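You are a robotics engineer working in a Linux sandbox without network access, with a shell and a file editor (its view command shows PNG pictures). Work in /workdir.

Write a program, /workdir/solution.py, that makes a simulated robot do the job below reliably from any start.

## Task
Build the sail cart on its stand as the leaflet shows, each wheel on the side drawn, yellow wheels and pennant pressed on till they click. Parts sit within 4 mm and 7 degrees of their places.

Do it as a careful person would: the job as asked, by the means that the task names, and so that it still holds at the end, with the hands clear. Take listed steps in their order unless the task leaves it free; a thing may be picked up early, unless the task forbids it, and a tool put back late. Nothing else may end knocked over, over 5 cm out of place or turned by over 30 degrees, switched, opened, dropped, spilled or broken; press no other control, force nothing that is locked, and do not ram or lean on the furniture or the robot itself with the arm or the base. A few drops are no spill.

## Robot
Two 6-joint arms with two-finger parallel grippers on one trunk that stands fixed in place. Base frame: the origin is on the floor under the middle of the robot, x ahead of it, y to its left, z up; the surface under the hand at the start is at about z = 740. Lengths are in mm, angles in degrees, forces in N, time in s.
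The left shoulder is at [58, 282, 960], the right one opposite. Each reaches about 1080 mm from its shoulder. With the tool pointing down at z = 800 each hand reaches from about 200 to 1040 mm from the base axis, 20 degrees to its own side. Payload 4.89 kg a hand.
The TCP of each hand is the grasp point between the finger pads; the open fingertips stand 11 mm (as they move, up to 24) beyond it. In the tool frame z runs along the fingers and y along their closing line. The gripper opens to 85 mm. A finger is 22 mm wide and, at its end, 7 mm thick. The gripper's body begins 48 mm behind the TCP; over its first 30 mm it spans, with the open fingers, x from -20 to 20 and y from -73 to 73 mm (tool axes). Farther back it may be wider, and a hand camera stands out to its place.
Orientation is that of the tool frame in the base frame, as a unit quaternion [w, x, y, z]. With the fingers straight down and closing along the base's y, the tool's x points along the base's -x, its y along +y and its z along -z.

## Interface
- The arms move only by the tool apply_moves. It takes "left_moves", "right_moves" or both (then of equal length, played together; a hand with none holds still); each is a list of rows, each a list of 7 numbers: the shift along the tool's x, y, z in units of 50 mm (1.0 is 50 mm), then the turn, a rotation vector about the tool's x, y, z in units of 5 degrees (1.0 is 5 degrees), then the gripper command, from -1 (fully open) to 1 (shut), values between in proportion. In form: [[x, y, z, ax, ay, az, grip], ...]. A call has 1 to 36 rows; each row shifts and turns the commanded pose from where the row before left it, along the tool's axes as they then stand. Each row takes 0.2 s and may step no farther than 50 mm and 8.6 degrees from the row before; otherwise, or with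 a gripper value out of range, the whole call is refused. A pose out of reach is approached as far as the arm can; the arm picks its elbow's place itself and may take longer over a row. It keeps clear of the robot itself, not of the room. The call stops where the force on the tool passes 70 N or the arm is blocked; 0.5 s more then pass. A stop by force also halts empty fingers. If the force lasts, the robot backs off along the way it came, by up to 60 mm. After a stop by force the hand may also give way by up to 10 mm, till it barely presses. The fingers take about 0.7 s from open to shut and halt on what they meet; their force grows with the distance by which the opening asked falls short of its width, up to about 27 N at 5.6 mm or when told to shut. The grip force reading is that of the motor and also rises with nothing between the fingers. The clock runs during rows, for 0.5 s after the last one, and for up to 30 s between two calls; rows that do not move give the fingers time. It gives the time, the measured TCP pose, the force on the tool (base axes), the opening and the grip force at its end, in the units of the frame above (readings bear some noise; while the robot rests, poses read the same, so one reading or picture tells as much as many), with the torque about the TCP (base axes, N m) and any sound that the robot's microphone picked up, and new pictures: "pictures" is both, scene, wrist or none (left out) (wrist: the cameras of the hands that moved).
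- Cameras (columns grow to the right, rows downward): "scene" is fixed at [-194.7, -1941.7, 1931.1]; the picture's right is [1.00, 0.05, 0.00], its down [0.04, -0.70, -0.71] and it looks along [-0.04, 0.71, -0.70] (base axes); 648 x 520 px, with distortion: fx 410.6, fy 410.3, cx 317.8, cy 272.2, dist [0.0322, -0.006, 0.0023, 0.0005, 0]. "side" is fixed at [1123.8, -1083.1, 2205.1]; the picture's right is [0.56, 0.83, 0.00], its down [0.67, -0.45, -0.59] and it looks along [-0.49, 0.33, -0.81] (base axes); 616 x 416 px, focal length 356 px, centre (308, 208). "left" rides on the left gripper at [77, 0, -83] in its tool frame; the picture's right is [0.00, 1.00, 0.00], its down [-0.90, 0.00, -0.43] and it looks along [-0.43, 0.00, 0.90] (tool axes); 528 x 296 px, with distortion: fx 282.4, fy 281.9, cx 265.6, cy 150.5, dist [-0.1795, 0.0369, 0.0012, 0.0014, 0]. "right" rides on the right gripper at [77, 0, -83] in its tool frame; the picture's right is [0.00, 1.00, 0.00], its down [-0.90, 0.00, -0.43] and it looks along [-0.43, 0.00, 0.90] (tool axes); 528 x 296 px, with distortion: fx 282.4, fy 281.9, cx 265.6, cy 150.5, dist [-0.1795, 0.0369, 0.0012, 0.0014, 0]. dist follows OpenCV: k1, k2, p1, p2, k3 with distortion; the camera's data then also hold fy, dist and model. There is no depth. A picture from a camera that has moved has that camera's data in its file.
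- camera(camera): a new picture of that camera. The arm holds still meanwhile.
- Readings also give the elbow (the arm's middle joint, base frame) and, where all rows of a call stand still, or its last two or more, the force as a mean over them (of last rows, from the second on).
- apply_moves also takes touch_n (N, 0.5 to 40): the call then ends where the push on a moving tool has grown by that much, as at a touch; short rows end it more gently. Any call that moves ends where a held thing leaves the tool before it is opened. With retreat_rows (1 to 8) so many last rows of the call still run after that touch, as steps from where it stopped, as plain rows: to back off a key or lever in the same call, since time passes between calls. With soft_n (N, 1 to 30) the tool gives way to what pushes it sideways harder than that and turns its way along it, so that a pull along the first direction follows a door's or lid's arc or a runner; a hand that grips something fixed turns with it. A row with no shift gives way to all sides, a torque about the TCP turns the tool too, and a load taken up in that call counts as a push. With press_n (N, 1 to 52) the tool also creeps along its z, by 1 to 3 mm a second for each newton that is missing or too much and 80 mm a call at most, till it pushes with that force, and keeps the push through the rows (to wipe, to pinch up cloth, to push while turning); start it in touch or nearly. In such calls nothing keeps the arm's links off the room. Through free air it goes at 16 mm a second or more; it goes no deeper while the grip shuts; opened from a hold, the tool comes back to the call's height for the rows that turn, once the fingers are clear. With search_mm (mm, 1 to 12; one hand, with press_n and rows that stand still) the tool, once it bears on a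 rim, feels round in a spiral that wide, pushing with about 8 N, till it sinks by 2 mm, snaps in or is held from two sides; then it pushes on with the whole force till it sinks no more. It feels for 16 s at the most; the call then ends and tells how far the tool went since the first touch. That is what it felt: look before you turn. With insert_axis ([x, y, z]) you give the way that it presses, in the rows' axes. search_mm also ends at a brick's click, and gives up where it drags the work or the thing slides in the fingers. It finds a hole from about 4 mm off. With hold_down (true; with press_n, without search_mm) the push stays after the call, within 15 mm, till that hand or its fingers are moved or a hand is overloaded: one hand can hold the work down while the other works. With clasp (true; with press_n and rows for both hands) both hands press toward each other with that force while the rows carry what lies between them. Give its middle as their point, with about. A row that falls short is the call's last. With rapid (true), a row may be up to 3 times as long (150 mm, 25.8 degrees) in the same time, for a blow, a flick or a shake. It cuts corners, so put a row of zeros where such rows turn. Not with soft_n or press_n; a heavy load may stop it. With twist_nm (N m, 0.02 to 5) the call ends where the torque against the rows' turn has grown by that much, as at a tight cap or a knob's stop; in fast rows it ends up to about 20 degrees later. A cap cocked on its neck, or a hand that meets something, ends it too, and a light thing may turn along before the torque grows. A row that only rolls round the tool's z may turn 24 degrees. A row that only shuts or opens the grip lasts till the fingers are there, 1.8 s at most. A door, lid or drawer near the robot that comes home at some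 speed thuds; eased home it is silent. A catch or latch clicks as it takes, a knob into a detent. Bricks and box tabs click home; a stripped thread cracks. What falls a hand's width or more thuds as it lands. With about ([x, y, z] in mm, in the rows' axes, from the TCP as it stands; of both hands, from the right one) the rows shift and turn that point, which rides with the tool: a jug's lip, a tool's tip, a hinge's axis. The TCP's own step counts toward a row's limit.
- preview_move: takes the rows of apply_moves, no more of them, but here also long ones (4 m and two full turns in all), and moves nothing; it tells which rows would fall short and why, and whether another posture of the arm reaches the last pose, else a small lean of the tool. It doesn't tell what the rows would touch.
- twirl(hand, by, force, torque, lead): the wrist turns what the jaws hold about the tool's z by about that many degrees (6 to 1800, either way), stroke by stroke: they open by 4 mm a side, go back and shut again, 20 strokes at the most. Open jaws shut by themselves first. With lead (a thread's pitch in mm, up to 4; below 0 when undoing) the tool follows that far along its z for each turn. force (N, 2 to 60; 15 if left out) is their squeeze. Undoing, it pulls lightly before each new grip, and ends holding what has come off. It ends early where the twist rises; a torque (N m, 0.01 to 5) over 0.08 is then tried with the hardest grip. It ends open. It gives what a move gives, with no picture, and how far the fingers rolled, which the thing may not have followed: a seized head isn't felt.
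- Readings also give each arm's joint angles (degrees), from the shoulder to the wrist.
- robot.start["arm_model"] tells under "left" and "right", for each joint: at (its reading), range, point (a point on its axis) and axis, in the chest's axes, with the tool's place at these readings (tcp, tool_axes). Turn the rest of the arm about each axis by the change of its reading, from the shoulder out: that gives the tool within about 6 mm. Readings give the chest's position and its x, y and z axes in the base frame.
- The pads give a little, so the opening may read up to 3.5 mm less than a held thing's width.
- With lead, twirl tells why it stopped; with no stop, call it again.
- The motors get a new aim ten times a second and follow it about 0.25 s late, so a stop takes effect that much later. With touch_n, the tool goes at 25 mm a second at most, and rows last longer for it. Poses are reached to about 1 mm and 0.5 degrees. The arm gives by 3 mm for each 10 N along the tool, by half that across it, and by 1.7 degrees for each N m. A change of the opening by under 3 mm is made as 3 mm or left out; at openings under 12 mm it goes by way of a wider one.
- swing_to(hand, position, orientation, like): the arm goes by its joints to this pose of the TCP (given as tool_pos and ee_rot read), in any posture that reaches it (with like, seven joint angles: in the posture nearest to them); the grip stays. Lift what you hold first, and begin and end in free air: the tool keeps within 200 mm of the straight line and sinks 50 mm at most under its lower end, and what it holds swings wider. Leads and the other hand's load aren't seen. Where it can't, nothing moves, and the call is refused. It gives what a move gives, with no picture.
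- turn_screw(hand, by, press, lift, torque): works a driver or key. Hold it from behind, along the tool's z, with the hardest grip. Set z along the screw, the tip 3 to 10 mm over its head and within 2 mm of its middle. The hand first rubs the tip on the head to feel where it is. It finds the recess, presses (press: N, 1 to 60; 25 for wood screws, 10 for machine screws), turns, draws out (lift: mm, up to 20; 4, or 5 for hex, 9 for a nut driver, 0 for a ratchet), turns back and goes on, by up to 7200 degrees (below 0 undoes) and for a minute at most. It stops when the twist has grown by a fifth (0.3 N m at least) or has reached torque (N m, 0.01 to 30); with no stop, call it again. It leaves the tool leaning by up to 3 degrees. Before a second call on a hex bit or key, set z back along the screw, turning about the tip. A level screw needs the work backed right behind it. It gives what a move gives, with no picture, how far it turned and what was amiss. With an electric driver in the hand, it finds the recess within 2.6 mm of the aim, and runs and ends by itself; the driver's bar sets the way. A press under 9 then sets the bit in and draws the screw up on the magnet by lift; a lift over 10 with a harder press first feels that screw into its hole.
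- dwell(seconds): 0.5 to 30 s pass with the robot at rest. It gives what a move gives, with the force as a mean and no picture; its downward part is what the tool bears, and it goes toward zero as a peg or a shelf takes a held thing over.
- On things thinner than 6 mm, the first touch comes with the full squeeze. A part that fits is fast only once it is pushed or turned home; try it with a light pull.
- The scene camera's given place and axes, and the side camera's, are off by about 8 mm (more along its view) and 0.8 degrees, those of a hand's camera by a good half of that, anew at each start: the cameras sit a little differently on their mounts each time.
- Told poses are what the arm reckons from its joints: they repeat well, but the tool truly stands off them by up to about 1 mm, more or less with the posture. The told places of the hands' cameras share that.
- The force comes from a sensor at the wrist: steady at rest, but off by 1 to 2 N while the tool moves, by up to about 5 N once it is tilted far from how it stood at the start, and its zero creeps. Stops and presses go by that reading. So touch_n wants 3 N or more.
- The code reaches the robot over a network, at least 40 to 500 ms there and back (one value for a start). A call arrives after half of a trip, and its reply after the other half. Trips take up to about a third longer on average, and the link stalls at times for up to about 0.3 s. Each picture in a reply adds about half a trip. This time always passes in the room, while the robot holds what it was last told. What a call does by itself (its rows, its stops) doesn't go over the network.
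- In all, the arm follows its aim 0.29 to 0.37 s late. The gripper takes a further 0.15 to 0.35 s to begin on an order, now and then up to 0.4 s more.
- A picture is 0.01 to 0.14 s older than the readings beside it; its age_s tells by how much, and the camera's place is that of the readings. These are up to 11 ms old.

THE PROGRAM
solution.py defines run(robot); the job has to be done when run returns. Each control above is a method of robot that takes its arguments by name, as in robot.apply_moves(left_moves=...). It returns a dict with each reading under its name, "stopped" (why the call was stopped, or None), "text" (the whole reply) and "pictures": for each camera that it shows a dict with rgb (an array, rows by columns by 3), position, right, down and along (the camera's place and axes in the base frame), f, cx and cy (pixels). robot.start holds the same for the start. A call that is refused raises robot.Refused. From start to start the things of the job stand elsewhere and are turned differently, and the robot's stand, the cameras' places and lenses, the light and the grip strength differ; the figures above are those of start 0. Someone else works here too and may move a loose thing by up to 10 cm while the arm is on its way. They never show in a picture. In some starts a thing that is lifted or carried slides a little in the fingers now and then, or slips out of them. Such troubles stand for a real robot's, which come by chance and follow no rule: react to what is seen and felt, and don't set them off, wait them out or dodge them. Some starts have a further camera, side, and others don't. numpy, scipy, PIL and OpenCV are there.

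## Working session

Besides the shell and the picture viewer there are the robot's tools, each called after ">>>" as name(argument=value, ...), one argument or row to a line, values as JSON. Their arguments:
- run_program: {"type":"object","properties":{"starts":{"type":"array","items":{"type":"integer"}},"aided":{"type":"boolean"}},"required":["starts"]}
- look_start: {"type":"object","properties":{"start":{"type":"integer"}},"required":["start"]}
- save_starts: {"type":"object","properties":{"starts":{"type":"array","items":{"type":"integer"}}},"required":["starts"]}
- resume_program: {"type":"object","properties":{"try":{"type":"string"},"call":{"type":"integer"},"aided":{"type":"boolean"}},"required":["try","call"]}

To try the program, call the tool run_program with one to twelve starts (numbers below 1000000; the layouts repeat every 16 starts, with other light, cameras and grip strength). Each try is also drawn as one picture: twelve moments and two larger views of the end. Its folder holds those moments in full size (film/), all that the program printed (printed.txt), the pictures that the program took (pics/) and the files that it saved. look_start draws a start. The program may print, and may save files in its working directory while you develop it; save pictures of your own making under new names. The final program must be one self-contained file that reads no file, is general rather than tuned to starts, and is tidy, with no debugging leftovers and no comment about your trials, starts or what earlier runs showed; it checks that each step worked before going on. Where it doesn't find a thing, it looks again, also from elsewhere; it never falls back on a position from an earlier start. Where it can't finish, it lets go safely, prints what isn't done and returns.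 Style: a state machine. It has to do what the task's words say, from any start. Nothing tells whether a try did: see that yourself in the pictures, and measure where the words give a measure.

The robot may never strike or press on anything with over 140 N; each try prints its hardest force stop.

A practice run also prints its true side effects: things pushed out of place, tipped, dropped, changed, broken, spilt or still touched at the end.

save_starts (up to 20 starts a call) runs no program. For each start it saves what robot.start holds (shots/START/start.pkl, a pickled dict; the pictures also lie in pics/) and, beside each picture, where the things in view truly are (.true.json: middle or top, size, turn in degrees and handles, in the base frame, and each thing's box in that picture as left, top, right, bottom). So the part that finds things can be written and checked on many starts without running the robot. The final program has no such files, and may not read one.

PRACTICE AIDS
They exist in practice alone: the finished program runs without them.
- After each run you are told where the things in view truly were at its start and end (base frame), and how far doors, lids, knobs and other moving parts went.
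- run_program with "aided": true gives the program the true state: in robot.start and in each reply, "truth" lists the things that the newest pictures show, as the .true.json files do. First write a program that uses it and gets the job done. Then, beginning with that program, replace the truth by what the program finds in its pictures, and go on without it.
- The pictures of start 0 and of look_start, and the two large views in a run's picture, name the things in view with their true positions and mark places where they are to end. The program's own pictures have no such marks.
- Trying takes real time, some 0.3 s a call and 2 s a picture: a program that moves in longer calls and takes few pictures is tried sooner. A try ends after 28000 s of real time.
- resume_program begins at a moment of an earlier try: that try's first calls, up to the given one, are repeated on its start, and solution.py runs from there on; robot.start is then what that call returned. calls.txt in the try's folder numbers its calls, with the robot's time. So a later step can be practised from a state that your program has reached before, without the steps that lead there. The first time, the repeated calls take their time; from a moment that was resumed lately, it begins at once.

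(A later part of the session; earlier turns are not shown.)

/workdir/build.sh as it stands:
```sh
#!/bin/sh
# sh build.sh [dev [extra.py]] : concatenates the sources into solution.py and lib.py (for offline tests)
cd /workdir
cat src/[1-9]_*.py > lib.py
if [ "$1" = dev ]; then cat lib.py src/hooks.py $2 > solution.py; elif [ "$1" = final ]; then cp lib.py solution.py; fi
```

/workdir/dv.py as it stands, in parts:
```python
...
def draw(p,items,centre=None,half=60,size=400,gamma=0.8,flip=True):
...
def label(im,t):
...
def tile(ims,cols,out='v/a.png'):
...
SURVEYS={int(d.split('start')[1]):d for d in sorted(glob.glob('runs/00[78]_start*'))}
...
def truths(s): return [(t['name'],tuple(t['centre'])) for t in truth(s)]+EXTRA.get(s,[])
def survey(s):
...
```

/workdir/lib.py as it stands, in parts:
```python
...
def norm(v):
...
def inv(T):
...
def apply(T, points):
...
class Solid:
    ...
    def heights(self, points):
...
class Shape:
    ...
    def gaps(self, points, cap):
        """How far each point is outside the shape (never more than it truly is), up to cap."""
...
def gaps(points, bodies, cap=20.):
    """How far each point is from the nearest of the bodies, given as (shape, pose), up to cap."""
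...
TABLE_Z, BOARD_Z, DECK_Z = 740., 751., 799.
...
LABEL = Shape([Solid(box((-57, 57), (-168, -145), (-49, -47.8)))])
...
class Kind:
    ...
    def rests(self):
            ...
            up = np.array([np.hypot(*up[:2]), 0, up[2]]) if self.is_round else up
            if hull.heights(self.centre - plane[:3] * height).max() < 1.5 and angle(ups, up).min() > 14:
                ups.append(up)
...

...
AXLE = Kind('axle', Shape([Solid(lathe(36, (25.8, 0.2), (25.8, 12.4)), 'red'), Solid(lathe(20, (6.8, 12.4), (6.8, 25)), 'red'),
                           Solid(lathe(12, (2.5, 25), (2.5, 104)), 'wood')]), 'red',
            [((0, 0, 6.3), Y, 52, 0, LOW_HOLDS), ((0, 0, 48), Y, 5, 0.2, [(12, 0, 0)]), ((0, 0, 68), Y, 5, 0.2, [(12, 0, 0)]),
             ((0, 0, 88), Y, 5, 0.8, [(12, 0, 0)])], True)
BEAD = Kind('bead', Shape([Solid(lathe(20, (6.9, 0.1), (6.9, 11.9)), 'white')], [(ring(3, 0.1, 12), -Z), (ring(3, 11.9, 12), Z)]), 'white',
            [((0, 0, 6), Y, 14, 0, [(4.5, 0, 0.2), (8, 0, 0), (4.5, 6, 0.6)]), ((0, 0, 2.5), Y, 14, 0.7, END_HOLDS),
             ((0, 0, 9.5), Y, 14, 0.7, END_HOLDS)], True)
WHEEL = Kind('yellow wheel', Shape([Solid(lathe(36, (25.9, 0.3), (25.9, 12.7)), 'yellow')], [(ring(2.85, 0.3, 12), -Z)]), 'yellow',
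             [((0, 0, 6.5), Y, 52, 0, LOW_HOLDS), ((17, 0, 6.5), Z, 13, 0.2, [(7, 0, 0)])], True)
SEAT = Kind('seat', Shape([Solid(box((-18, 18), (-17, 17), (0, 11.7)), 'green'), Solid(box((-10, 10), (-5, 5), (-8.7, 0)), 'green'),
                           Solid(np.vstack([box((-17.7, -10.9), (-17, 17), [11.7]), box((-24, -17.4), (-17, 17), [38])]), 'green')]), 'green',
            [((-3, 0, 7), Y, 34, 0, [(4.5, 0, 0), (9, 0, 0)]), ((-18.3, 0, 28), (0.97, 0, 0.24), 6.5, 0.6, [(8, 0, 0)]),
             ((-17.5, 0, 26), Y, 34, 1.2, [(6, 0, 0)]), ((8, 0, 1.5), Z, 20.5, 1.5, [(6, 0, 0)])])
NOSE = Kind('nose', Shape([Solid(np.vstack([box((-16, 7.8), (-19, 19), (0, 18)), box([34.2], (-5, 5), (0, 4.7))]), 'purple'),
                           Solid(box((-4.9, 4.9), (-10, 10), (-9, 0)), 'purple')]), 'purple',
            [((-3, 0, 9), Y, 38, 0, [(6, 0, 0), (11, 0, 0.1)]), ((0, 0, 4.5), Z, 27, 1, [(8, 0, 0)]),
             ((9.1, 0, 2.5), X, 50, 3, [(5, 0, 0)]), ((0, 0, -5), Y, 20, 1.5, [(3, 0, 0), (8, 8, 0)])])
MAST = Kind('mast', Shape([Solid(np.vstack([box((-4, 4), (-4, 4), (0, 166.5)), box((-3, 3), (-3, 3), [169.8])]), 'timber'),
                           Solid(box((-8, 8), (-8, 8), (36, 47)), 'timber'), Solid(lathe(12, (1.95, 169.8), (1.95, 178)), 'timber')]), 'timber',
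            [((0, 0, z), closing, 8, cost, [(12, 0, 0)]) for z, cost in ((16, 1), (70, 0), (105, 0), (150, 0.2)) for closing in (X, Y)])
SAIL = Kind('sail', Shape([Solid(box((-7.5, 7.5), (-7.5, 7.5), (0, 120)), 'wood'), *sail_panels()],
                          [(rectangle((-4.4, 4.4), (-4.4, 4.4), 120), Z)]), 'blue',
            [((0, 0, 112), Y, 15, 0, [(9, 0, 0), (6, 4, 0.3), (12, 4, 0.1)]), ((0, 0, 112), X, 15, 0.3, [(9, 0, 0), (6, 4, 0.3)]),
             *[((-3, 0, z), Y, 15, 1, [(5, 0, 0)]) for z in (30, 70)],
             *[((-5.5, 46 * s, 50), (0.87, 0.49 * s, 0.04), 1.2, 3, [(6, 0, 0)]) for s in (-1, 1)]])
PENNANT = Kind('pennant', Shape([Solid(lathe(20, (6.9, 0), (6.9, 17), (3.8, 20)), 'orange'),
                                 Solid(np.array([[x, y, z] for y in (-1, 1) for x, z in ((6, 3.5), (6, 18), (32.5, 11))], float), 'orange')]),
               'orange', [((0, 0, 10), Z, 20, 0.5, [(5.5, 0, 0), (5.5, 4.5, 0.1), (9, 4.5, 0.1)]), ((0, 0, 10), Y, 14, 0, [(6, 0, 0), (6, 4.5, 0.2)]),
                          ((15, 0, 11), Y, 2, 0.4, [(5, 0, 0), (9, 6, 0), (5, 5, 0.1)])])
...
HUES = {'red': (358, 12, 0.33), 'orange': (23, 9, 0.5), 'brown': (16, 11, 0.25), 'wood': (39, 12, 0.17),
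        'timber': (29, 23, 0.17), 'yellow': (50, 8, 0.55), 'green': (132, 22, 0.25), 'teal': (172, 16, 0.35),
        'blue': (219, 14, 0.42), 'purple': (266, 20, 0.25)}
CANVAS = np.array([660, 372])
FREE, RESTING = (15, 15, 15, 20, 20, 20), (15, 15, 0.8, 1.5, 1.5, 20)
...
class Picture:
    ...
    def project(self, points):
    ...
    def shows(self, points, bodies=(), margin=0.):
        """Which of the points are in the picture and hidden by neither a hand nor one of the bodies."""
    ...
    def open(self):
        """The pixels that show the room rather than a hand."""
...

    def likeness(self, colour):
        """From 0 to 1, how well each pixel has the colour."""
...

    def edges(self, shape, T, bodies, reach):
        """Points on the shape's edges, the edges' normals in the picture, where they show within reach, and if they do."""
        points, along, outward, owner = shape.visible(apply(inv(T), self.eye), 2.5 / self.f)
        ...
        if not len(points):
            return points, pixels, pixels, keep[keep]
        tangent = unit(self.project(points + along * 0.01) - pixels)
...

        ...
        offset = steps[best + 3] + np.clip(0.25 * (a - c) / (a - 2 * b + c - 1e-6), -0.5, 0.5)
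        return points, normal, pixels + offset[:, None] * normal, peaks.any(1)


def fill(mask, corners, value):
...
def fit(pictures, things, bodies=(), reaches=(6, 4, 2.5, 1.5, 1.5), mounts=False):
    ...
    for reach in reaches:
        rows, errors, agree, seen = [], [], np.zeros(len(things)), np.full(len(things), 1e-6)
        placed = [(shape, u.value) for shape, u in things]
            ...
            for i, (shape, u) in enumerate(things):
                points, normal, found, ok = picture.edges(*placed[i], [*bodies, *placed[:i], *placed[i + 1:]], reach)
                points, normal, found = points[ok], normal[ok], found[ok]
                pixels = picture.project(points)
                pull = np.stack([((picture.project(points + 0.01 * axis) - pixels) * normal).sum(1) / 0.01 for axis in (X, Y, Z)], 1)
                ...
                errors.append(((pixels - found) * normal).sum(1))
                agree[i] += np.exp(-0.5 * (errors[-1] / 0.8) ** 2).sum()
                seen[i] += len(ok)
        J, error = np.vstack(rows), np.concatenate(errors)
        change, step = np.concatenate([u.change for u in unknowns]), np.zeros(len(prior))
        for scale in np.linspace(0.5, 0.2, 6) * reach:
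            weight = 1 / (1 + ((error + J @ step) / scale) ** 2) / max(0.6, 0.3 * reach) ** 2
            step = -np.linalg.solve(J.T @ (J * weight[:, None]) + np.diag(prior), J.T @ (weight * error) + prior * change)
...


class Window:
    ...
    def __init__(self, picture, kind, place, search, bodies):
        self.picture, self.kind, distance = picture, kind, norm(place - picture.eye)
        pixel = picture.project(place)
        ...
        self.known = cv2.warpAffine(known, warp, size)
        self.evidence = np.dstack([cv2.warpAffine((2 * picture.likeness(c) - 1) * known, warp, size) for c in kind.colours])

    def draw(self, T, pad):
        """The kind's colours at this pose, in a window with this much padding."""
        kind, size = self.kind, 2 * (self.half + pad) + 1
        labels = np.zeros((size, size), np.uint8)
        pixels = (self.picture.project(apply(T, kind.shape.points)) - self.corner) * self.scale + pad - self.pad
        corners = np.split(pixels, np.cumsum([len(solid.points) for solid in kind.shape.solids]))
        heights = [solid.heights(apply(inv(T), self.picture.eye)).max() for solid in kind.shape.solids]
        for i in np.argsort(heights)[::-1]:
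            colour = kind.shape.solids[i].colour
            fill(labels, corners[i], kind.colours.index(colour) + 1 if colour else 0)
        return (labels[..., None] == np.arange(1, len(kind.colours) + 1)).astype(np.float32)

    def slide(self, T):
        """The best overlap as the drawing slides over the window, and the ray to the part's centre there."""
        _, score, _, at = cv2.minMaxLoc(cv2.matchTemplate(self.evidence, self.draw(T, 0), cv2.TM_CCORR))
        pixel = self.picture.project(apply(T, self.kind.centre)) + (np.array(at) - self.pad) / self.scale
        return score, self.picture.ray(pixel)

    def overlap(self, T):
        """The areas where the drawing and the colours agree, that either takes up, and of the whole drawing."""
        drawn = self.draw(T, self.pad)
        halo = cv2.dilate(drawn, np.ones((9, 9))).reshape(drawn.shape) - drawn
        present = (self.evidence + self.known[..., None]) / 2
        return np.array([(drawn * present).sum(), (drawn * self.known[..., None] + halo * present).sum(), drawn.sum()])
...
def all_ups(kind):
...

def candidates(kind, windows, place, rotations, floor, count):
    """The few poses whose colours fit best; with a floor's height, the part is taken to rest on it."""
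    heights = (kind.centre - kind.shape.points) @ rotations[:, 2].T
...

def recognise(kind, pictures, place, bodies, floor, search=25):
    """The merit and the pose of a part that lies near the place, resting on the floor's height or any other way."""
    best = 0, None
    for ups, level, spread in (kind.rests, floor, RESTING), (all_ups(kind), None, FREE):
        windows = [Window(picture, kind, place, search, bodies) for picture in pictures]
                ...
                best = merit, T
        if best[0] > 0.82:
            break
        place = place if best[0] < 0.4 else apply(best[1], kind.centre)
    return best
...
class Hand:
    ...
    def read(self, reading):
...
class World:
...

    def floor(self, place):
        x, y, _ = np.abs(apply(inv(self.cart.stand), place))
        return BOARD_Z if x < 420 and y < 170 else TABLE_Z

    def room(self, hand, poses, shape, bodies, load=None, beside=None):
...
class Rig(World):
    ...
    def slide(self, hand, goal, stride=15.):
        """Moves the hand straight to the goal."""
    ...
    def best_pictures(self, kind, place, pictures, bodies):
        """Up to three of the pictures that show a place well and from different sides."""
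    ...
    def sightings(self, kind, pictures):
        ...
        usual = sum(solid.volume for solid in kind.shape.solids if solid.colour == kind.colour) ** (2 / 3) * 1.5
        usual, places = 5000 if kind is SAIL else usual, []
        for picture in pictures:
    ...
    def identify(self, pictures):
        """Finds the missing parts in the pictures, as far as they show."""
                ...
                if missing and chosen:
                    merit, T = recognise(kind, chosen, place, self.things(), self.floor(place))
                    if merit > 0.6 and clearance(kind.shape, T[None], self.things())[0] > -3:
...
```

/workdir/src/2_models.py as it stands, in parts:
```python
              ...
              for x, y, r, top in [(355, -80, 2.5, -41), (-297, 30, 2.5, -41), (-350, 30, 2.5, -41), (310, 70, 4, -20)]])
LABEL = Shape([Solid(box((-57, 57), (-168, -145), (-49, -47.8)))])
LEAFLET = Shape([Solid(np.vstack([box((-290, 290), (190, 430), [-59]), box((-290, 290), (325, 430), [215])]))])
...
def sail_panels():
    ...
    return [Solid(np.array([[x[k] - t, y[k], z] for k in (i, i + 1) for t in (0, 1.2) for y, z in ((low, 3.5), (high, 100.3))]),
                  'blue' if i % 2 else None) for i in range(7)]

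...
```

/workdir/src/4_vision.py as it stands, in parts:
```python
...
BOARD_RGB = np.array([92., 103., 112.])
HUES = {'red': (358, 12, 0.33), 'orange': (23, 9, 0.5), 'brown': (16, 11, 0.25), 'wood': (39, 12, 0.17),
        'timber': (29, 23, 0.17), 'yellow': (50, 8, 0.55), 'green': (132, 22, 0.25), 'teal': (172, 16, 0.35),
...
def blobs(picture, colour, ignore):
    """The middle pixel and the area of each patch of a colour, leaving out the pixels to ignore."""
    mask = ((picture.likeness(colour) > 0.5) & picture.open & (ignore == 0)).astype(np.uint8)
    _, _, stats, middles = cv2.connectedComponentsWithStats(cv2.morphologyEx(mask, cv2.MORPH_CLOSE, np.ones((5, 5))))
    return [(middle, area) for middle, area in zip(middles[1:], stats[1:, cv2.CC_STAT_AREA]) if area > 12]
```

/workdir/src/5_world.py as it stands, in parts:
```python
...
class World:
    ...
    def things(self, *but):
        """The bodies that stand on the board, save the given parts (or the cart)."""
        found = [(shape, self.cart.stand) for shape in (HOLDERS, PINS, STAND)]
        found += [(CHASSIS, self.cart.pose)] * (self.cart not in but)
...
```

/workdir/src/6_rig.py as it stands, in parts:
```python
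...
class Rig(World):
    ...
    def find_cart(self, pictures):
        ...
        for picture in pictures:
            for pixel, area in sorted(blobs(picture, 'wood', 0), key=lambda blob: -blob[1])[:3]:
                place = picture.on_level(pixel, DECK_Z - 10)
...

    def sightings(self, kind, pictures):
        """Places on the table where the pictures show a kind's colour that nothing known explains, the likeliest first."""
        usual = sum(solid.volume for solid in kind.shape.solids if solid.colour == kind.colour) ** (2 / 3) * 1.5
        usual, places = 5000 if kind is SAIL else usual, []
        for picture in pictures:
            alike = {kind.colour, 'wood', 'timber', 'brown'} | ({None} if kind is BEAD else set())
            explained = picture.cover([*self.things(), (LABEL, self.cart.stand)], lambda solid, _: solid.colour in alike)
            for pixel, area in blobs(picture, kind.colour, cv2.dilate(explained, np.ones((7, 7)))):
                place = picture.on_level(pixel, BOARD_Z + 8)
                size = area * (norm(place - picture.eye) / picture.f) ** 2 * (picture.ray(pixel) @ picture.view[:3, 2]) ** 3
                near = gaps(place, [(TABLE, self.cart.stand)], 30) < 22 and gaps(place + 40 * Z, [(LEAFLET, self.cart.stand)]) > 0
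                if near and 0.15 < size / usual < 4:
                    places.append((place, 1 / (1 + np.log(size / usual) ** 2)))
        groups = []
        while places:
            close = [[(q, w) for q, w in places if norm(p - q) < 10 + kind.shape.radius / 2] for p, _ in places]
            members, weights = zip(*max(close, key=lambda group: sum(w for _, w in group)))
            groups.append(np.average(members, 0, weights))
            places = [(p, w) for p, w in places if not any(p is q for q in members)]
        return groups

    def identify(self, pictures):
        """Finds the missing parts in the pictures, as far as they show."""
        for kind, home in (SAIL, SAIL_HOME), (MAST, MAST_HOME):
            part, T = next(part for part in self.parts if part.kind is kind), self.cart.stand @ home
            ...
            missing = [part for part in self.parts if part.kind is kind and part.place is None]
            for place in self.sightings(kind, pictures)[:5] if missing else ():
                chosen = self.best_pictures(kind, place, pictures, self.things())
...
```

View /workdir/v/a.png

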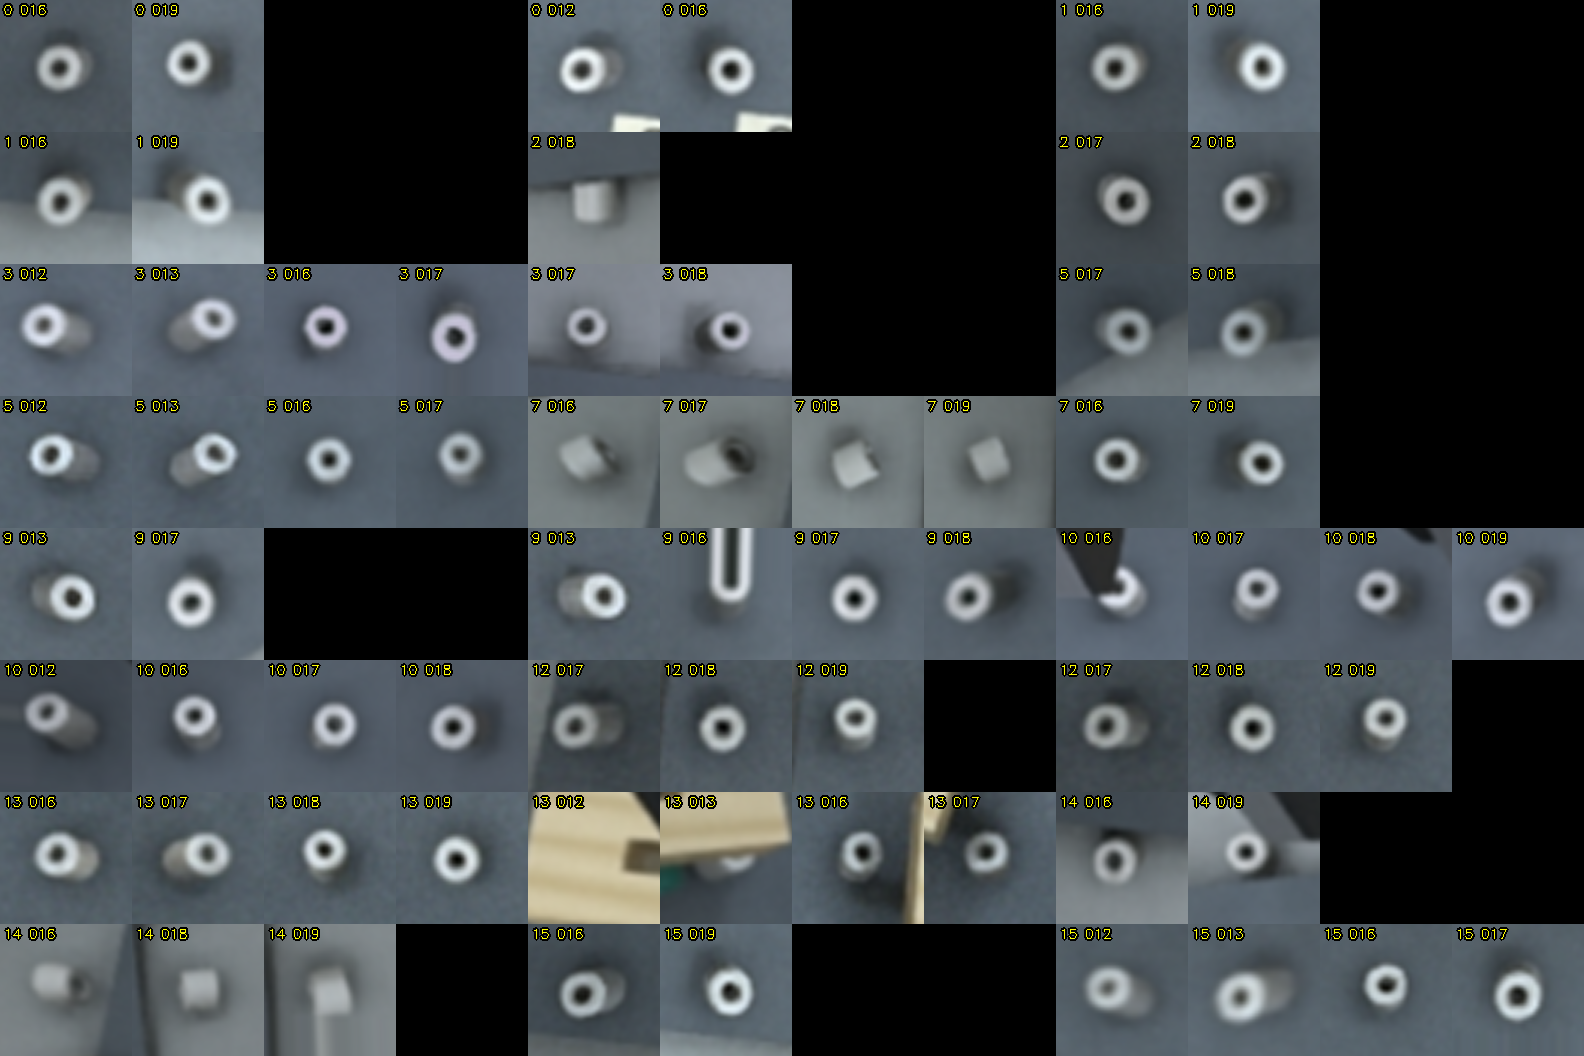

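```bash
cd /workdir; python3 - <<'E'
s=open('src/4_vision.py').read()
a=s.index('    def likeness('); b=s.index('    def edges(')
s=s[:a]+'''    def likeness(self, colour, distance=None):
        """From 0 to 1, how well each pixel has the colour. White is what is lighter than all round it, in bead-sized spots."""
        spot = colour == 'white' and int(5.5 * self.f / (distance or self.eye[2] - BOARD_Z)) * 4 + 1
        if (colour, spot) not in self.masks:
            hue, saturation, value = cv2.split(cv2.cvtColor(np.maximum(self.rgb, 1), cv2.COLOR_RGB2HSV))
            if spot:
                ground = cv2.morphologyEx(cv2.GaussianBlur(value, (0, 0), 1.2), cv2.MORPH_OPEN, np.ones((spot, spot)))
                lift = value / ground - 1
                terms = [(lift - np.maximum(0.13, 0.5 * cv2.dilate(lift, np.ones((spot // 2,) * 2)))) / 0.1 + 0.5,
                         (0.17 - saturation) / 0.06 + 0.5]
            else:
                middle, tolerance, least = HUES[colour]
                terms = [(tolerance - np.abs((hue - middle + 180) % 360 - 180)) / 5 + 0.5, (saturation - least) / 0.1 + 0.5]
            self.masks[colour, spot] = np.clip(np.minimum(*terms), 0, 1).astype(np.float32)
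        return self.masks[colour, spot]

'''+s[b:]
s=s.replace("(2 * picture.likeness(c) - 1) * known","(2 * picture.likeness(c, distance) - 1) * known")
a=s.index('    def draw(self'); b=s.index('    def slide(')
s=s[:a]+'''    def draw(self, T, pad):
        """The kind's colours at this pose, in a window with this much padding; white shows only where it faces up."""
        shape, size, eye = self.kind.shape, 2 * (self.half + pad) + 1, apply(inv(T), self.picture.eye)
        labels, camera = np.zeros((size, size), np.uint8), self.back @ T

        def paint(points, label):
            local = apply(camera, points)
            pixels = local[:, :2] / np.maximum(local[:, 2:], 1) * self.picture.f + CANVAS / 2
            fill(labels, (pixels - self.corner) * self.scale + pad - self.pad, label)

        for solid in sorted(shape.solids, key=lambda solid: -solid.heights(eye).max()):
            points = solid.points
            if solid.colour == 'white':
                lit = (solid.planes[:, :3] @ T[2, :3] > 0.35) & (solid.heights(eye) > 0)
                points = points[(solid.heights(points)[:, lit] > -0.01).any(1)]
            if len(points):
                paint(points, self.kind.colours.index(solid.colour) + 1 if solid.colour else 0)
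        for outline, normal in shape.rims:
            if (eye - outline[0]) @ normal > 0:
                paint(outline, 0)
        return (labels[..., None] == np.arange(1, len(self.kind.colours) + 1)).astype(np.float32)

'''+s[b:]
s=s.replace("self.picture, self.kind, distance = picture, kind, norm(place - picture.eye)","self.picture, self.kind, self.back, distance = picture, kind, inv(picture.view), norm(place - picture.eye)")
s=s.replace("return points, normal, pixels + offset[:, None] * normal, peaks.any(1)","return points, normal, pixels + offset[:, None] * normal, np.minimum(b / 25, 1) * peaks.any(1)")
s=s.replace("return points, pixels, pixels, keep[keep]","return points, pixels, pixels, np.zeros(0)")
s=s.replace("where they show within reach, and if they do.","where they show within reach, and how clearly.")
s=s.replace('''                points, normal, found, ok = picture.edges(*placed[i], [*bodies, *placed[:i], *placed[i + 1:]], reach)
                points, normal, found = points[ok], normal[ok], found[ok]
''','''                points, normal, found, clear = picture.edges(*placed[i], [*bodies, *placed[:i], *placed[i + 1:]], reach)
''')
s=s.replace('''                agree[i] += np.exp(-0.5 * (errors[-1] / 0.8) ** 2).sum()
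                seen[i] += len(ok)
        J, error = np.vstack(rows), np.concatenate(errors)''','''                trusts.append(clear)
                agree[i] += np.exp(-0.5 * (errors[-1] / 0.8) ** 2) @ np.sqrt(clear)
                seen[i] += len(clear)
        J, error, trust = np.vstack(rows), np.concatenate(errors), np.concatenate(trusts)''')
s=s.replace("rows, errors, agree, seen = [], [], np.zeros","rows, errors, trusts, agree, seen = [], [], [], np.zeros")
s=s.replace("weight = 1 / (1 + ((error","weight = trust / (1 + ((error")
# floors: the part may rest on the board or on the table
s=s.replace('''def candidates(kind, windows, place, rotations, floor, count):
    """The few poses whose colours fit best; with a floor's height, the part is taken to rest on it."""''','''def candidates(kind, windows, place, rotations, floor, count):
    """The few poses whose colours fit best; with a floor's height, the part is taken to rest on it."""''')
s=s.replace('''def recognise(kind, pictures, place, bodies, floor, search=25):
    """The merit and the pose of a part that lies near the place, resting on the floor's height or any other way."""
    best = 0, None
    for ups, level, spread in (kind.rests, floor, RESTING), (all_ups(kind), None, FREE):''','''def recognise(kind, pictures, place, bodies, floors, search=25):
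    """The merit and the pose of a part that lies near the place, resting at one of the floors' heights or any other way."""
    best = 0, None
    for ups, level, spread in [(kind.rests, floor, RESTING) for floor in floors] + [(all_ups(kind), None, FREE)]:
        if level is None and best[0] > 0.85:
            break''')
s=s.replace('''        if best[0] > 0.82:
            break
''','')
open('src/4_vision.py','w').write(s)
s=open('src/5_world.py').read()
s=s.replace('''    def floor(self, place):
        x, y, _ = np.abs(apply(inv(self.cart.stand), place))
        return BOARD_Z if x < 420 and y < 170 else TABLE_Z
''','''    def floors(self, place):
        """The heights of what a part near this place may rest on."""
        inside = np.min((420, 170) - np.abs(apply(inv(self.cart.stand), place))[:2])
        return [BOARD_Z] * int(inside > -20) + [TABLE_Z] * int(inside < 20)
''')
open('src/5_world.py','w').write(s)
s=open('src/6_rig.py').read()
s=s.replace("self.floor(place)","self.floors(place)").replace("usual, places = 5000 if kind is SAIL else usual, []","usual, places = {SAIL: 3000, BEAD: 140}.get(kind, usual), []")
open('src/6_rig.py','w').write(s)
s=open('src/2_models.py').read()
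s=s.replace("if hull.heights(self.centre - plane[:3] * height).max() < 1.5 and","if hull.heights(self.centre - plane[:3] * height).max() < 0.3 and")
open('src/2_models.py','w').write(s)
E
sh build.sh; cat > t7.py <<'E'
from dv import *
import lib,sys
for k in (AXLE,BEAD,WHEEL,SEAT,NOSE,MAST,SAIL,PENNANT): print(k.name,len(k.rests),end='; ')
rec=lib.recognise; notes=[]
def r2(kind,*a,**k):
    r=rec(kind,*a,**k); notes.append((kind,r)); return r
lib.recognise=r2
NAME={'axle':'wheel axle','bead':'axle bead','yellow wheel':'cart wheel','seat':'cart seat','nose':'cart nose','mast':'cart mast','sail':'striped sail','pennant':'mast pennant'}
ims=[]
for s in ([int(a) for a in sys.argv[1:]] or sorted(SURVEYS)):
    rig,P=survey(s); notes.clear(); t=time.time(); rig.identify(P); out=[]
    for k,(m,T) in notes:
        c=apply(T,k.shape.middle); e=min(norm(c-tc) for n,tc in truths(s) if n==NAME[k.name])
        out.append(f'{k.name[:4]} {m:.2f}/{e:.0f}')
        if k in (PENNANT,BEAD) and (e<8 or m>.5) or m<.8 and e<30:
            p=rig.best_pictures(k,c,P,[])[0]; ims.append(label(draw(p,[(k.shape,T)],c,k.shape.radius*1.3+8,170),f'{s} {m:.2f}'))
    print(s,f'{time.time()-t:.0f}s',[p.kind.name for p in rig.parts if p.place is None],*out)
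    rig.surveyed=True
    pickle.dump([p.place for p in rig.parts],open(f'v/w{s}.pkl','wb'))
tile(ims,10)
E
python3 t7.py
```

```text
axle 4; bead 3; yellow wheel 3; seat 10; nose 11; mast 6; sail 4; pennant 27; 0 17s ['bead'] axle 0.86/1 axle 0.80/1 yell 0.90/1 yell 0.93/1 seat 0.88/1 nose 0.92/0 penn 0.74/2 bead 0.23/141 bead 0.57/30 bead 0.78/1 bead 0.44/355 bead 0.33/326
1 17s [] axle 0.85/0 axle 0.80/1 yell 0.92/1 yell 0.93/1 seat 0.83/1 nose 0.90/0 penn 0.81/1 bead 0.39/395 bead 0.80/0 bead 0.77/1
2 18s ['bead'] axle 0.85/0 axle 0.80/1 yell 0.92/1 yell 0.90/1 seat 0.89/0 nose 0.89/1 penn 0.80/1 bead 0.40/125 bead 0.84/0 bead 0.25/180 bead 0.26/350 bead 0.18/445
3 21s ['bead'] axle 0.82/2 axle 0.84/2 yell 0.91/2 yell 0.80/2 seat 0.82/1 nose 0.90/1 penn 0.72/2 bead 0.76/1 bead 0.23/258 bead 0.04/86 bead 0.15/193 bead 0.32/880
5 14s [] axle 0.83/0 axle 0.77/1 yell 0.90/0 yell 0.94/0 seat 0.86/1 nose 0.90/1 penn 0.85/1 bead 0.76/1 bead 0.77/0
7 15s [] axle 0.84/0 axle 0.85/1 yell 0.94/0 yell 0.89/0 seat 0.86/1 nose 0.88/0 penn 0.80/0 bead 0.70/1 bead 0.31/301 bead 0.80/1
9 11s [] axle 0.86/1 axle 0.83/1 yell 0.88/1 yell 0.93/1 seat 0.85/2 nose 0.94/1 penn 0.75/21 bead 0.82/2 bead 0.81/2
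10 14s [] axle 0.83/1 axle 0.80/1 yell 0.91/1 yell 0.89/1 seat 0.84/1 nose 0.90/0 penn 0.65/11 bead 0.81/1 bead 0.80/1
12 30s ['sail'] sail 0.31/28 sail 0.21/37 axle 0.82/1 axle 0.82/1 yell 0.90/1 yell 0.85/1 seat 0.81/1 nose 0.83/1 penn 0.80/1 bead 0.84/1 bead 0.84/1
13 14s [] axle 0.84/1 axle 0.85/1 yell 0.91/1 yell 0.89/1 seat 0.87/2 nose 0.89/1 penn 0.77/2 bead 0.82/1 bead 0.74/1
14 18s [] axle 0.81/2 axle 0.83/1 yell 0.89/1 yell 0.91/1 seat 0.83/1 nose 0.89/0 penn 0.70/22 bead 0.66/1 bead 0.04/492 bead 0.11/676 bead 0.31/57 bead 0.69/1
15 13s [] axle 0.83/1 axle 0.84/0 yell 0.94/0 yell 0.95/1 seat 0.73/1 nose 0.86/1 penn 0.76/1 bead 0.69/1 bead 0.82/1
```

View /workdir/v/a.png

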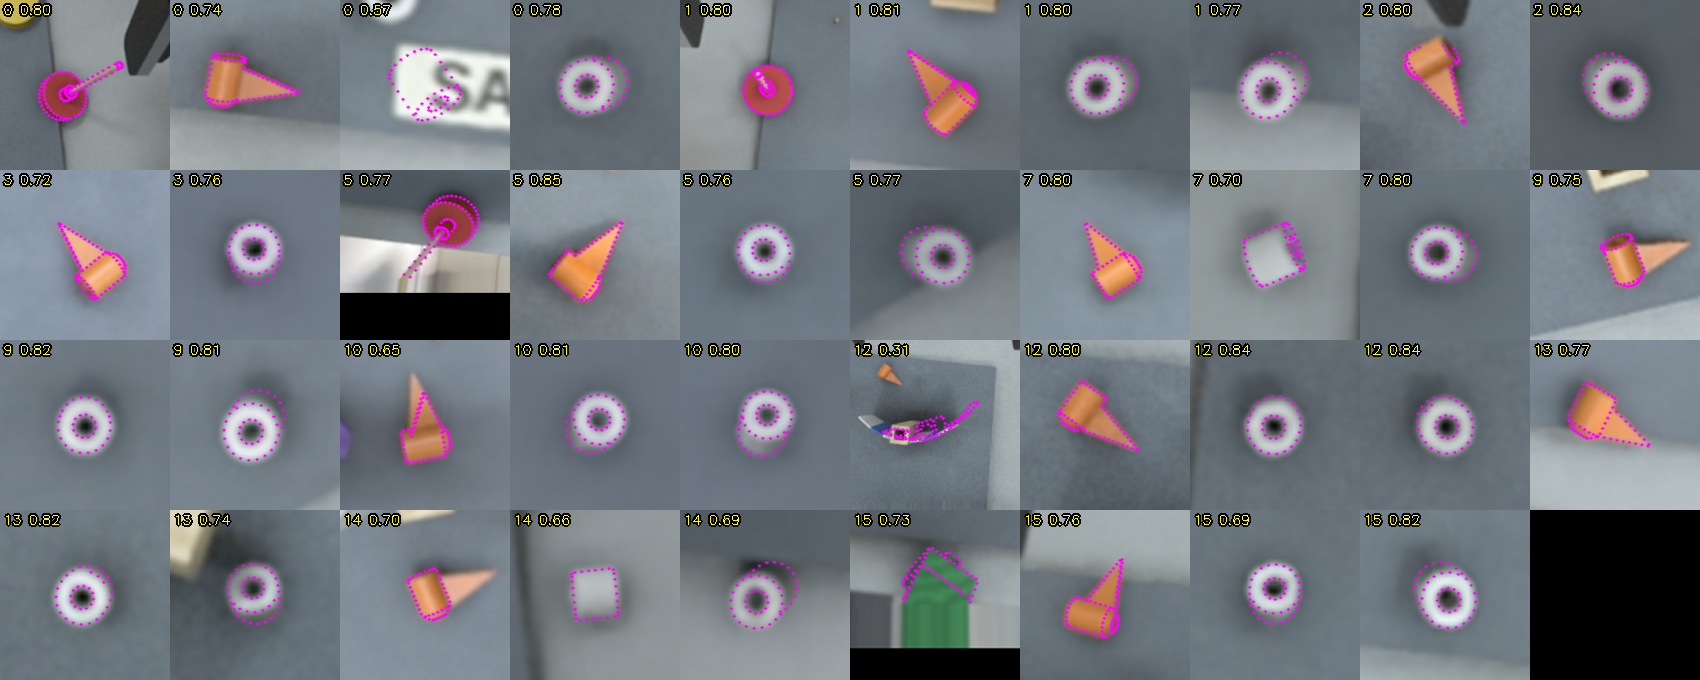

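```bash
cd /workdir; cat > t6.py <<'E'
from dv import *
ims=[]
for s,c,i in (0,(593,107,757),4),(2,(952,405,746),6),(3,(861,326,746),5):
    rig,P=survey(s)
    for p,T in zip(rig.parts,pickle.load(open(f'v/w{s}.pkl','rb'))): p.place=T if p.kind is not BEAD else None
    print(s,np.array(rig.sightings(BEAD,P)).round()[:,:2].tolist())
    p=P[i]
    im=draw(p,[(LABEL,rig.cart.stand)],size=660,gamma=1); ims.append(im)
    ims.append(np.ascontiguousarray(np.dstack([p.likeness('white')*255*p.open]*3).astype('uint8')[::-1,::-1]))
tile(ims,2)
for s in (9,14,10,0):
    rig,P=survey(s); c=np.array([c for n,c in truths(s) if n=='mast pennant'][0],float)
    for p in P:
        if p.shows(c[None])[0]:
            u,v=p.project(c).astype(int); h=cv2.cvtColor(p.rgb[max(v-25,0):v+25,u-25:u+25],cv2.COLOR_RGB2HSV).reshape(-1,3); h=h[(h[:,0]<45)&(h[:,1]>.2)]
            if len(h)>50: print(s,np.percentile(h[:,0],[5,50,95]),np.percentile(h[:,1],[10,25,50,90]))
E
python3 t6.py
```

```text
0 [[668.0, 457.0], [592.0, 107.0], [606.0, 309.0], [938.0, 177.0], [514.0, 628.0], [614.0, 459.0], [507.0, 339.0], [938.0, -190.0], [940.0, 222.0], [660.0, -580.0], [701.0, -580.0], [936.0, 110.0], [941.0, 57.0], [932.0, -28.0], [540.0, 318.0], [796.0, 468.0], [788.0, 340.0], [708.0, -376.0], [775.0, -221.0], [741.0, 127.0], [678.0, 144.0], [705.0, 458.0], [771.0, 328.0], [735.0, 577.0], [533.0, 361.0], [729.0, -378.0], [536.0, -571.0]]
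2 [[980.0, 159.0], [900.0, 284.0], [987.0, 105.0], [888.0, -177.0], [578.0, 151.0], [578.0, 258.0], [573.0, 224.0], [968.0, 213.0], [578.0, -258.0], [788.0, -170.0], [577.0, 88.0], [557.0, 343.0], [854.0, -166.0], [949.0, 405.0], [587.0, 301.0], [790.0, 127.0], [953.0, 112.0], [609.0, 423.0], [573.0, 535.0], [991.0, 25.0], [654.0, -356.0]]
3 [[654.0, 263.0], [479.0, 411.0], [854.0, 426.0], [477.0, 345.0], [918.0, -542.0], [852.0, -69.0], [851.0, 139.0], [792.0, -553.0], [464.0, 560.0], [480.0, -21.0], [480.0, -0.0], [923.0, 389.0], [885.0, -187.0], [852.0, -121.0], [862.0, 326.0], [839.0, -86.0]]
9 [19.77 23.02 25.8 ] [0.33 0.44 0.51 0.77]
9 [20.15 23.93 26.74] [0.33 0.42 0.5  0.76]
14 [17.19 22.9  24.8 ] [0.36 0.48 0.58 0.75]
14 [15.48 20.76 24.96] [0.29 0.37 0.45 0.71]
10 [17.06 25.42 27.06] [0.32 0.5  0.6  0.74]
10 [17.49 22.88 24.64] [0.32 0.47 0.58 0.69]
0 [18.22 23.43 24.73] [0.35 0.51 0.65 0.72]
0 [16.83 21.14 23.81] [0.32 0.45 0.55 0.7 ]
```

View /workdir/v/a.png

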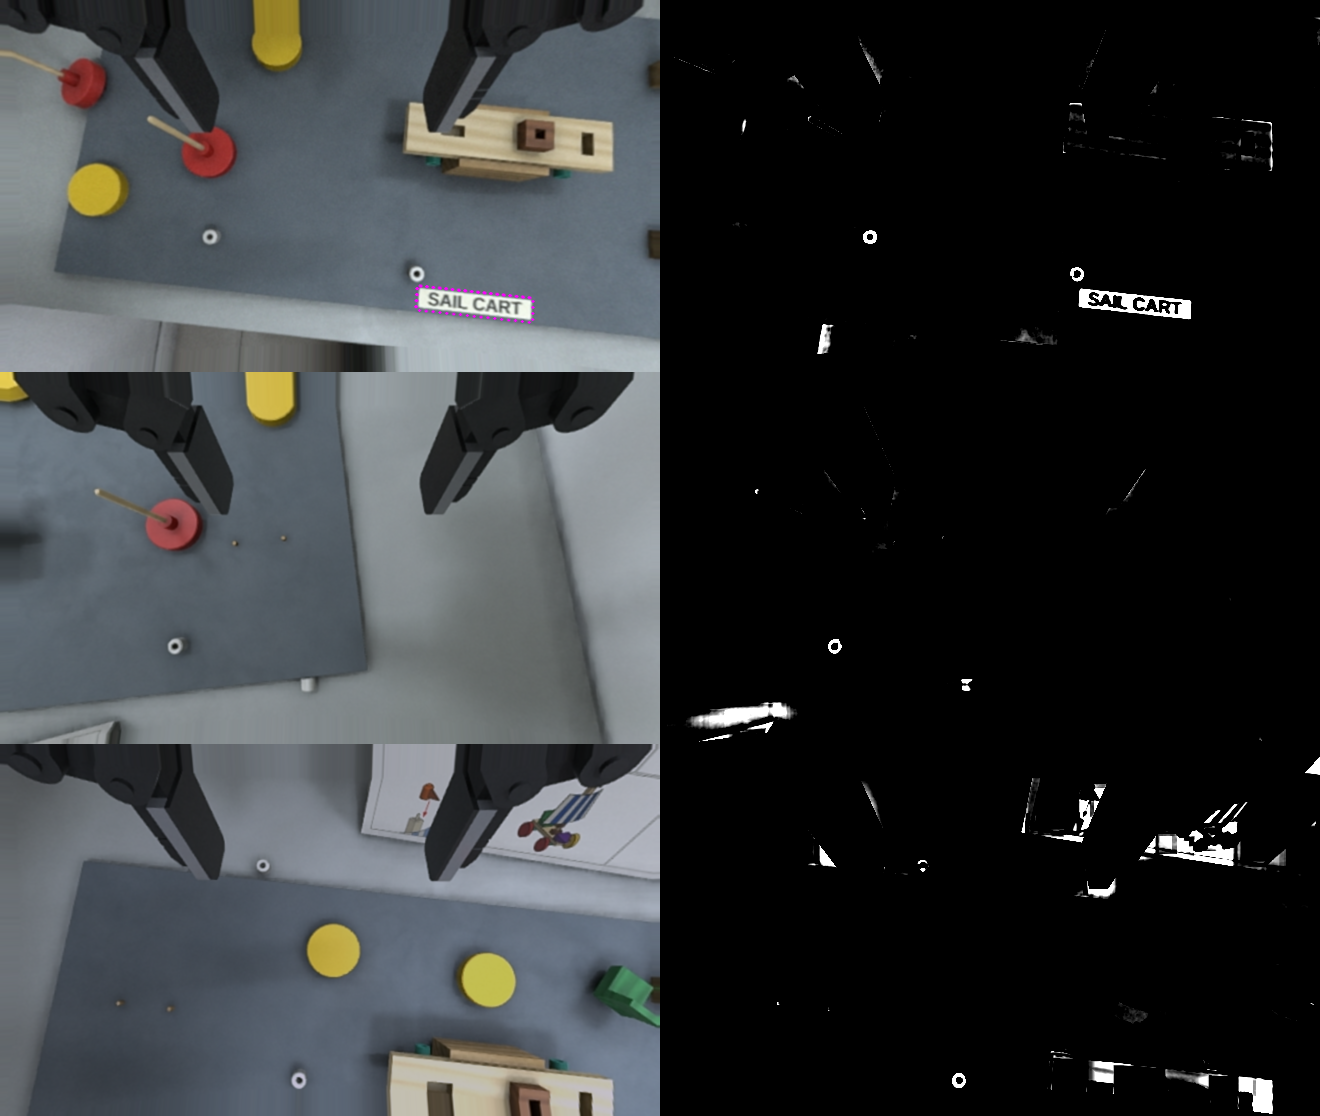

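```bash
cd /workdir; python3 - <<'E'
s=open('src/4_vision.py').read()
s=s.replace('''                lift = value / ground - 1
                terms = [(lift - np.maximum(0.13, 0.5 * cv2.dilate(lift, np.ones((spot // 2,) * 2)))) / 0.1 + 0.5,
                         (0.17 - saturation) / 0.06 + 0.5]''','''                level = np.maximum(1.12 * ground, (ground + cv2.dilate(value, np.ones((spot // 2,) * 2))) / 2)
                terms = [(value / level - 1) / 0.08 + 0.5, (0.17 - saturation) / 0.06 + 0.5]''')
s=s.replace("'orange': (23, 9, 0.5)","'orange': (21, 10, 0.28)")
s=s.replace('''    """The middle pixel and the area of each patch of a colour, leaving out the pixels to ignore."""''','''    """The middle pixel, the area and the length of each patch of a colour, leaving out the pixels to ignore."""''')
s=s.replace("return [(middle, area) for middle, area in zip(middles[1:], stats[1:, cv2.CC_STAT_AREA]) if area > 12]","return [(middle, area, max(w, h)) for middle, (_, _, w, h, area) in zip(middles[1:], stats[1:]) if area > 12]")
s=s.replace("if level is None and best[0] > 0.85:","if level is None and (best[0] > 0.85 or floors and best[0] < 0.3):")
open('src/4_vision.py','w').write(s)
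s=open('src/2_models.py').read()
s=s.replace("(-49, -47.8)))])","(-49, -47.9)), 'white')])")
s=s.replace("'blue' if i % 2 else None","'blue' if i % 2 else None")
open('src/2_models.py','w').write(s)
s=open('src/5_world.py').read()
s=s.replace("for shape in (HOLDERS, PINS, STAND)]","for shape in (HOLDERS, PINS, STAND, LABEL)]")
open('src/5_world.py','w').write(s)
s=open('src/6_rig.py').read()
s=s.replace("for pixel, area in sorted(blobs(picture, 'wood', 0)","for pixel, area, _ in sorted(blobs(picture, 'wood', 0)")
a=s.index('    def sightings('); b=s.index('    def identify(')
s=s[:a]+'''    def sightings(self, kind, pictures):
        """Places on the table where the pictures show a kind's colour that nothing known explains, the likeliest first."""
        usual = sum(solid.volume for solid in kind.shape.solids if solid.colour == kind.colour) ** (2 / 3) * 1.5
        usual, places, things = {SAIL: 3000, BEAD: 130}.get(kind, usual), [], self.things()
        for picture in pictures:
            explained = picture.cover(things, lambda solid, _: solid.colour in (kind.colour, 'wood', 'timber', 'brown', None))
            for pixel, area, length in blobs(picture, kind.colour, cv2.dilate(explained, np.ones((5, 5)))):
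                place = picture.on_level(pixel, BOARD_Z + 8)
                scale, slant = norm(place - picture.eye) / picture.f, picture.ray(pixel) @ picture.view[:3, 2]
                size = area * scale ** 2 * slant ** 3 / usual
                near = gaps(place, [(TABLE, self.cart.stand)], 30) < 22 and gaps(place + 25 * Z, [(LEAFLET, self.cart.stand)]) > 0
                if near and 0.15 < size < 4 and length * scale * slant ** 2 < 2.2 * kind.shape.radius:
                    places.append((place, 1 / (1 + np.log(size) ** 2)))
        groups = []
        while places:
            close = [[(q, w) for q, w in places if norm(p - q) < 5 + kind.shape.radius / 2] for p, _ in places]
            members, weights = zip(*max(close, key=lambda group: sum(w for _, w in group)))
            middle = np.average(members, 0, weights)
            chances = sum(picture.shows(middle[None], things)[0] for picture in pictures)
            groups.append((sum(weights) / (chances + 1), middle))
            places = [(p, w) for p, w in places if not any(p is q for q in members)]
        return [middle for _, middle in sorted(groups, key=lambda group: -group[0])]

'''+s[b:]
s=s.replace("self.sightings(kind, pictures)[:5]","self.sightings(kind, pictures)[:8]")
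open('src/6_rig.py','w').write(s)
E
sh build.sh; python3 t7.py
```

```text
axle 4; bead 3; yellow wheel 3; seat 10; nose 11; mast 6; sail 4; pennant 27; 0 12s [] axle 0.86/1 axle 0.80/1 yell 0.90/1 yell 0.93/1 seat 0.88/1 nose 0.92/0 penn 0.85/2 bead 0.83/1 bead 0.84/1
1 13s [] axle 0.85/0 axle 0.80/1 yell 0.92/1 yell 0.93/1 seat 0.83/1 nose 0.90/0 penn 0.87/1 bead 0.82/0 bead 0.82/1
2 13s [] axle 0.85/0 axle 0.80/1 yell 0.90/1 yell 0.92/1 seat 0.88/0 nose 0.89/1 penn 0.87/1 bead 0.84/0 bead 0.32/368 bead 0.65/1
3 15s [] axle 0.82/2 axle 0.83/1 yell 0.91/2 yell 0.80/2 seat 0.82/1 nose 0.90/1 penn 0.86/2 bead 0.80/1 bead 0.16/226 bead 0.74/2
5 9s [] axle 0.83/0 axle 0.77/1 yell 0.90/0 yell 0.94/0 seat 0.87/1 nose 0.91/1 penn 0.88/1 bead 0.76/0 bead 0.81/0
7 10s [] axle 0.84/0 axle 0.84/1 yell 0.94/0 yell 0.89/0 seat 0.86/1 nose 0.88/0 penn 0.85/0 bead 0.70/1 bead 0.81/1
9 9s [] axle 0.86/1 axle 0.84/1 yell 0.88/1 yell 0.93/1 seat 0.85/2 nose 0.94/1 penn 0.86/2 bead 0.84/2 bead 0.81/2
10 10s [] axle 0.83/1 axle 0.80/1 yell 0.91/1 yell 0.89/1 seat 0.84/1 nose 0.90/0 penn 0.90/1 bead 0.82/1 bead 0.82/1
12 21s ['sail'] sail 0.31/27 sail 0.21/37 axle 0.82/1 axle 0.82/1 yell 0.90/1 yell 0.85/1 seat 0.81/1 nose 0.83/1 penn 0.86/1 bead 0.85/1 bead 0.86/1
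13 12s [] axle 0.84/1 axle 0.85/1 yell 0.89/1 yell 0.91/1 seat 0.87/2 nose 0.89/1 penn 0.88/2 bead 0.82/1 bead 0.74/1Traceback (most recent call last):
  File "/workdir/t7.py", line 16, in <module>
    p=rig.best_pictures(k,c,P,[])[0]; ims.append(label(draw(p,[(k.shape,T)],c,k.shape.radius*1.3+8,170),f'{s} {m:.2f}'))
      ~~~~~~~~~~~~~~~~~~~~~~~~~~~^^^
IndexError: list index out of range
```

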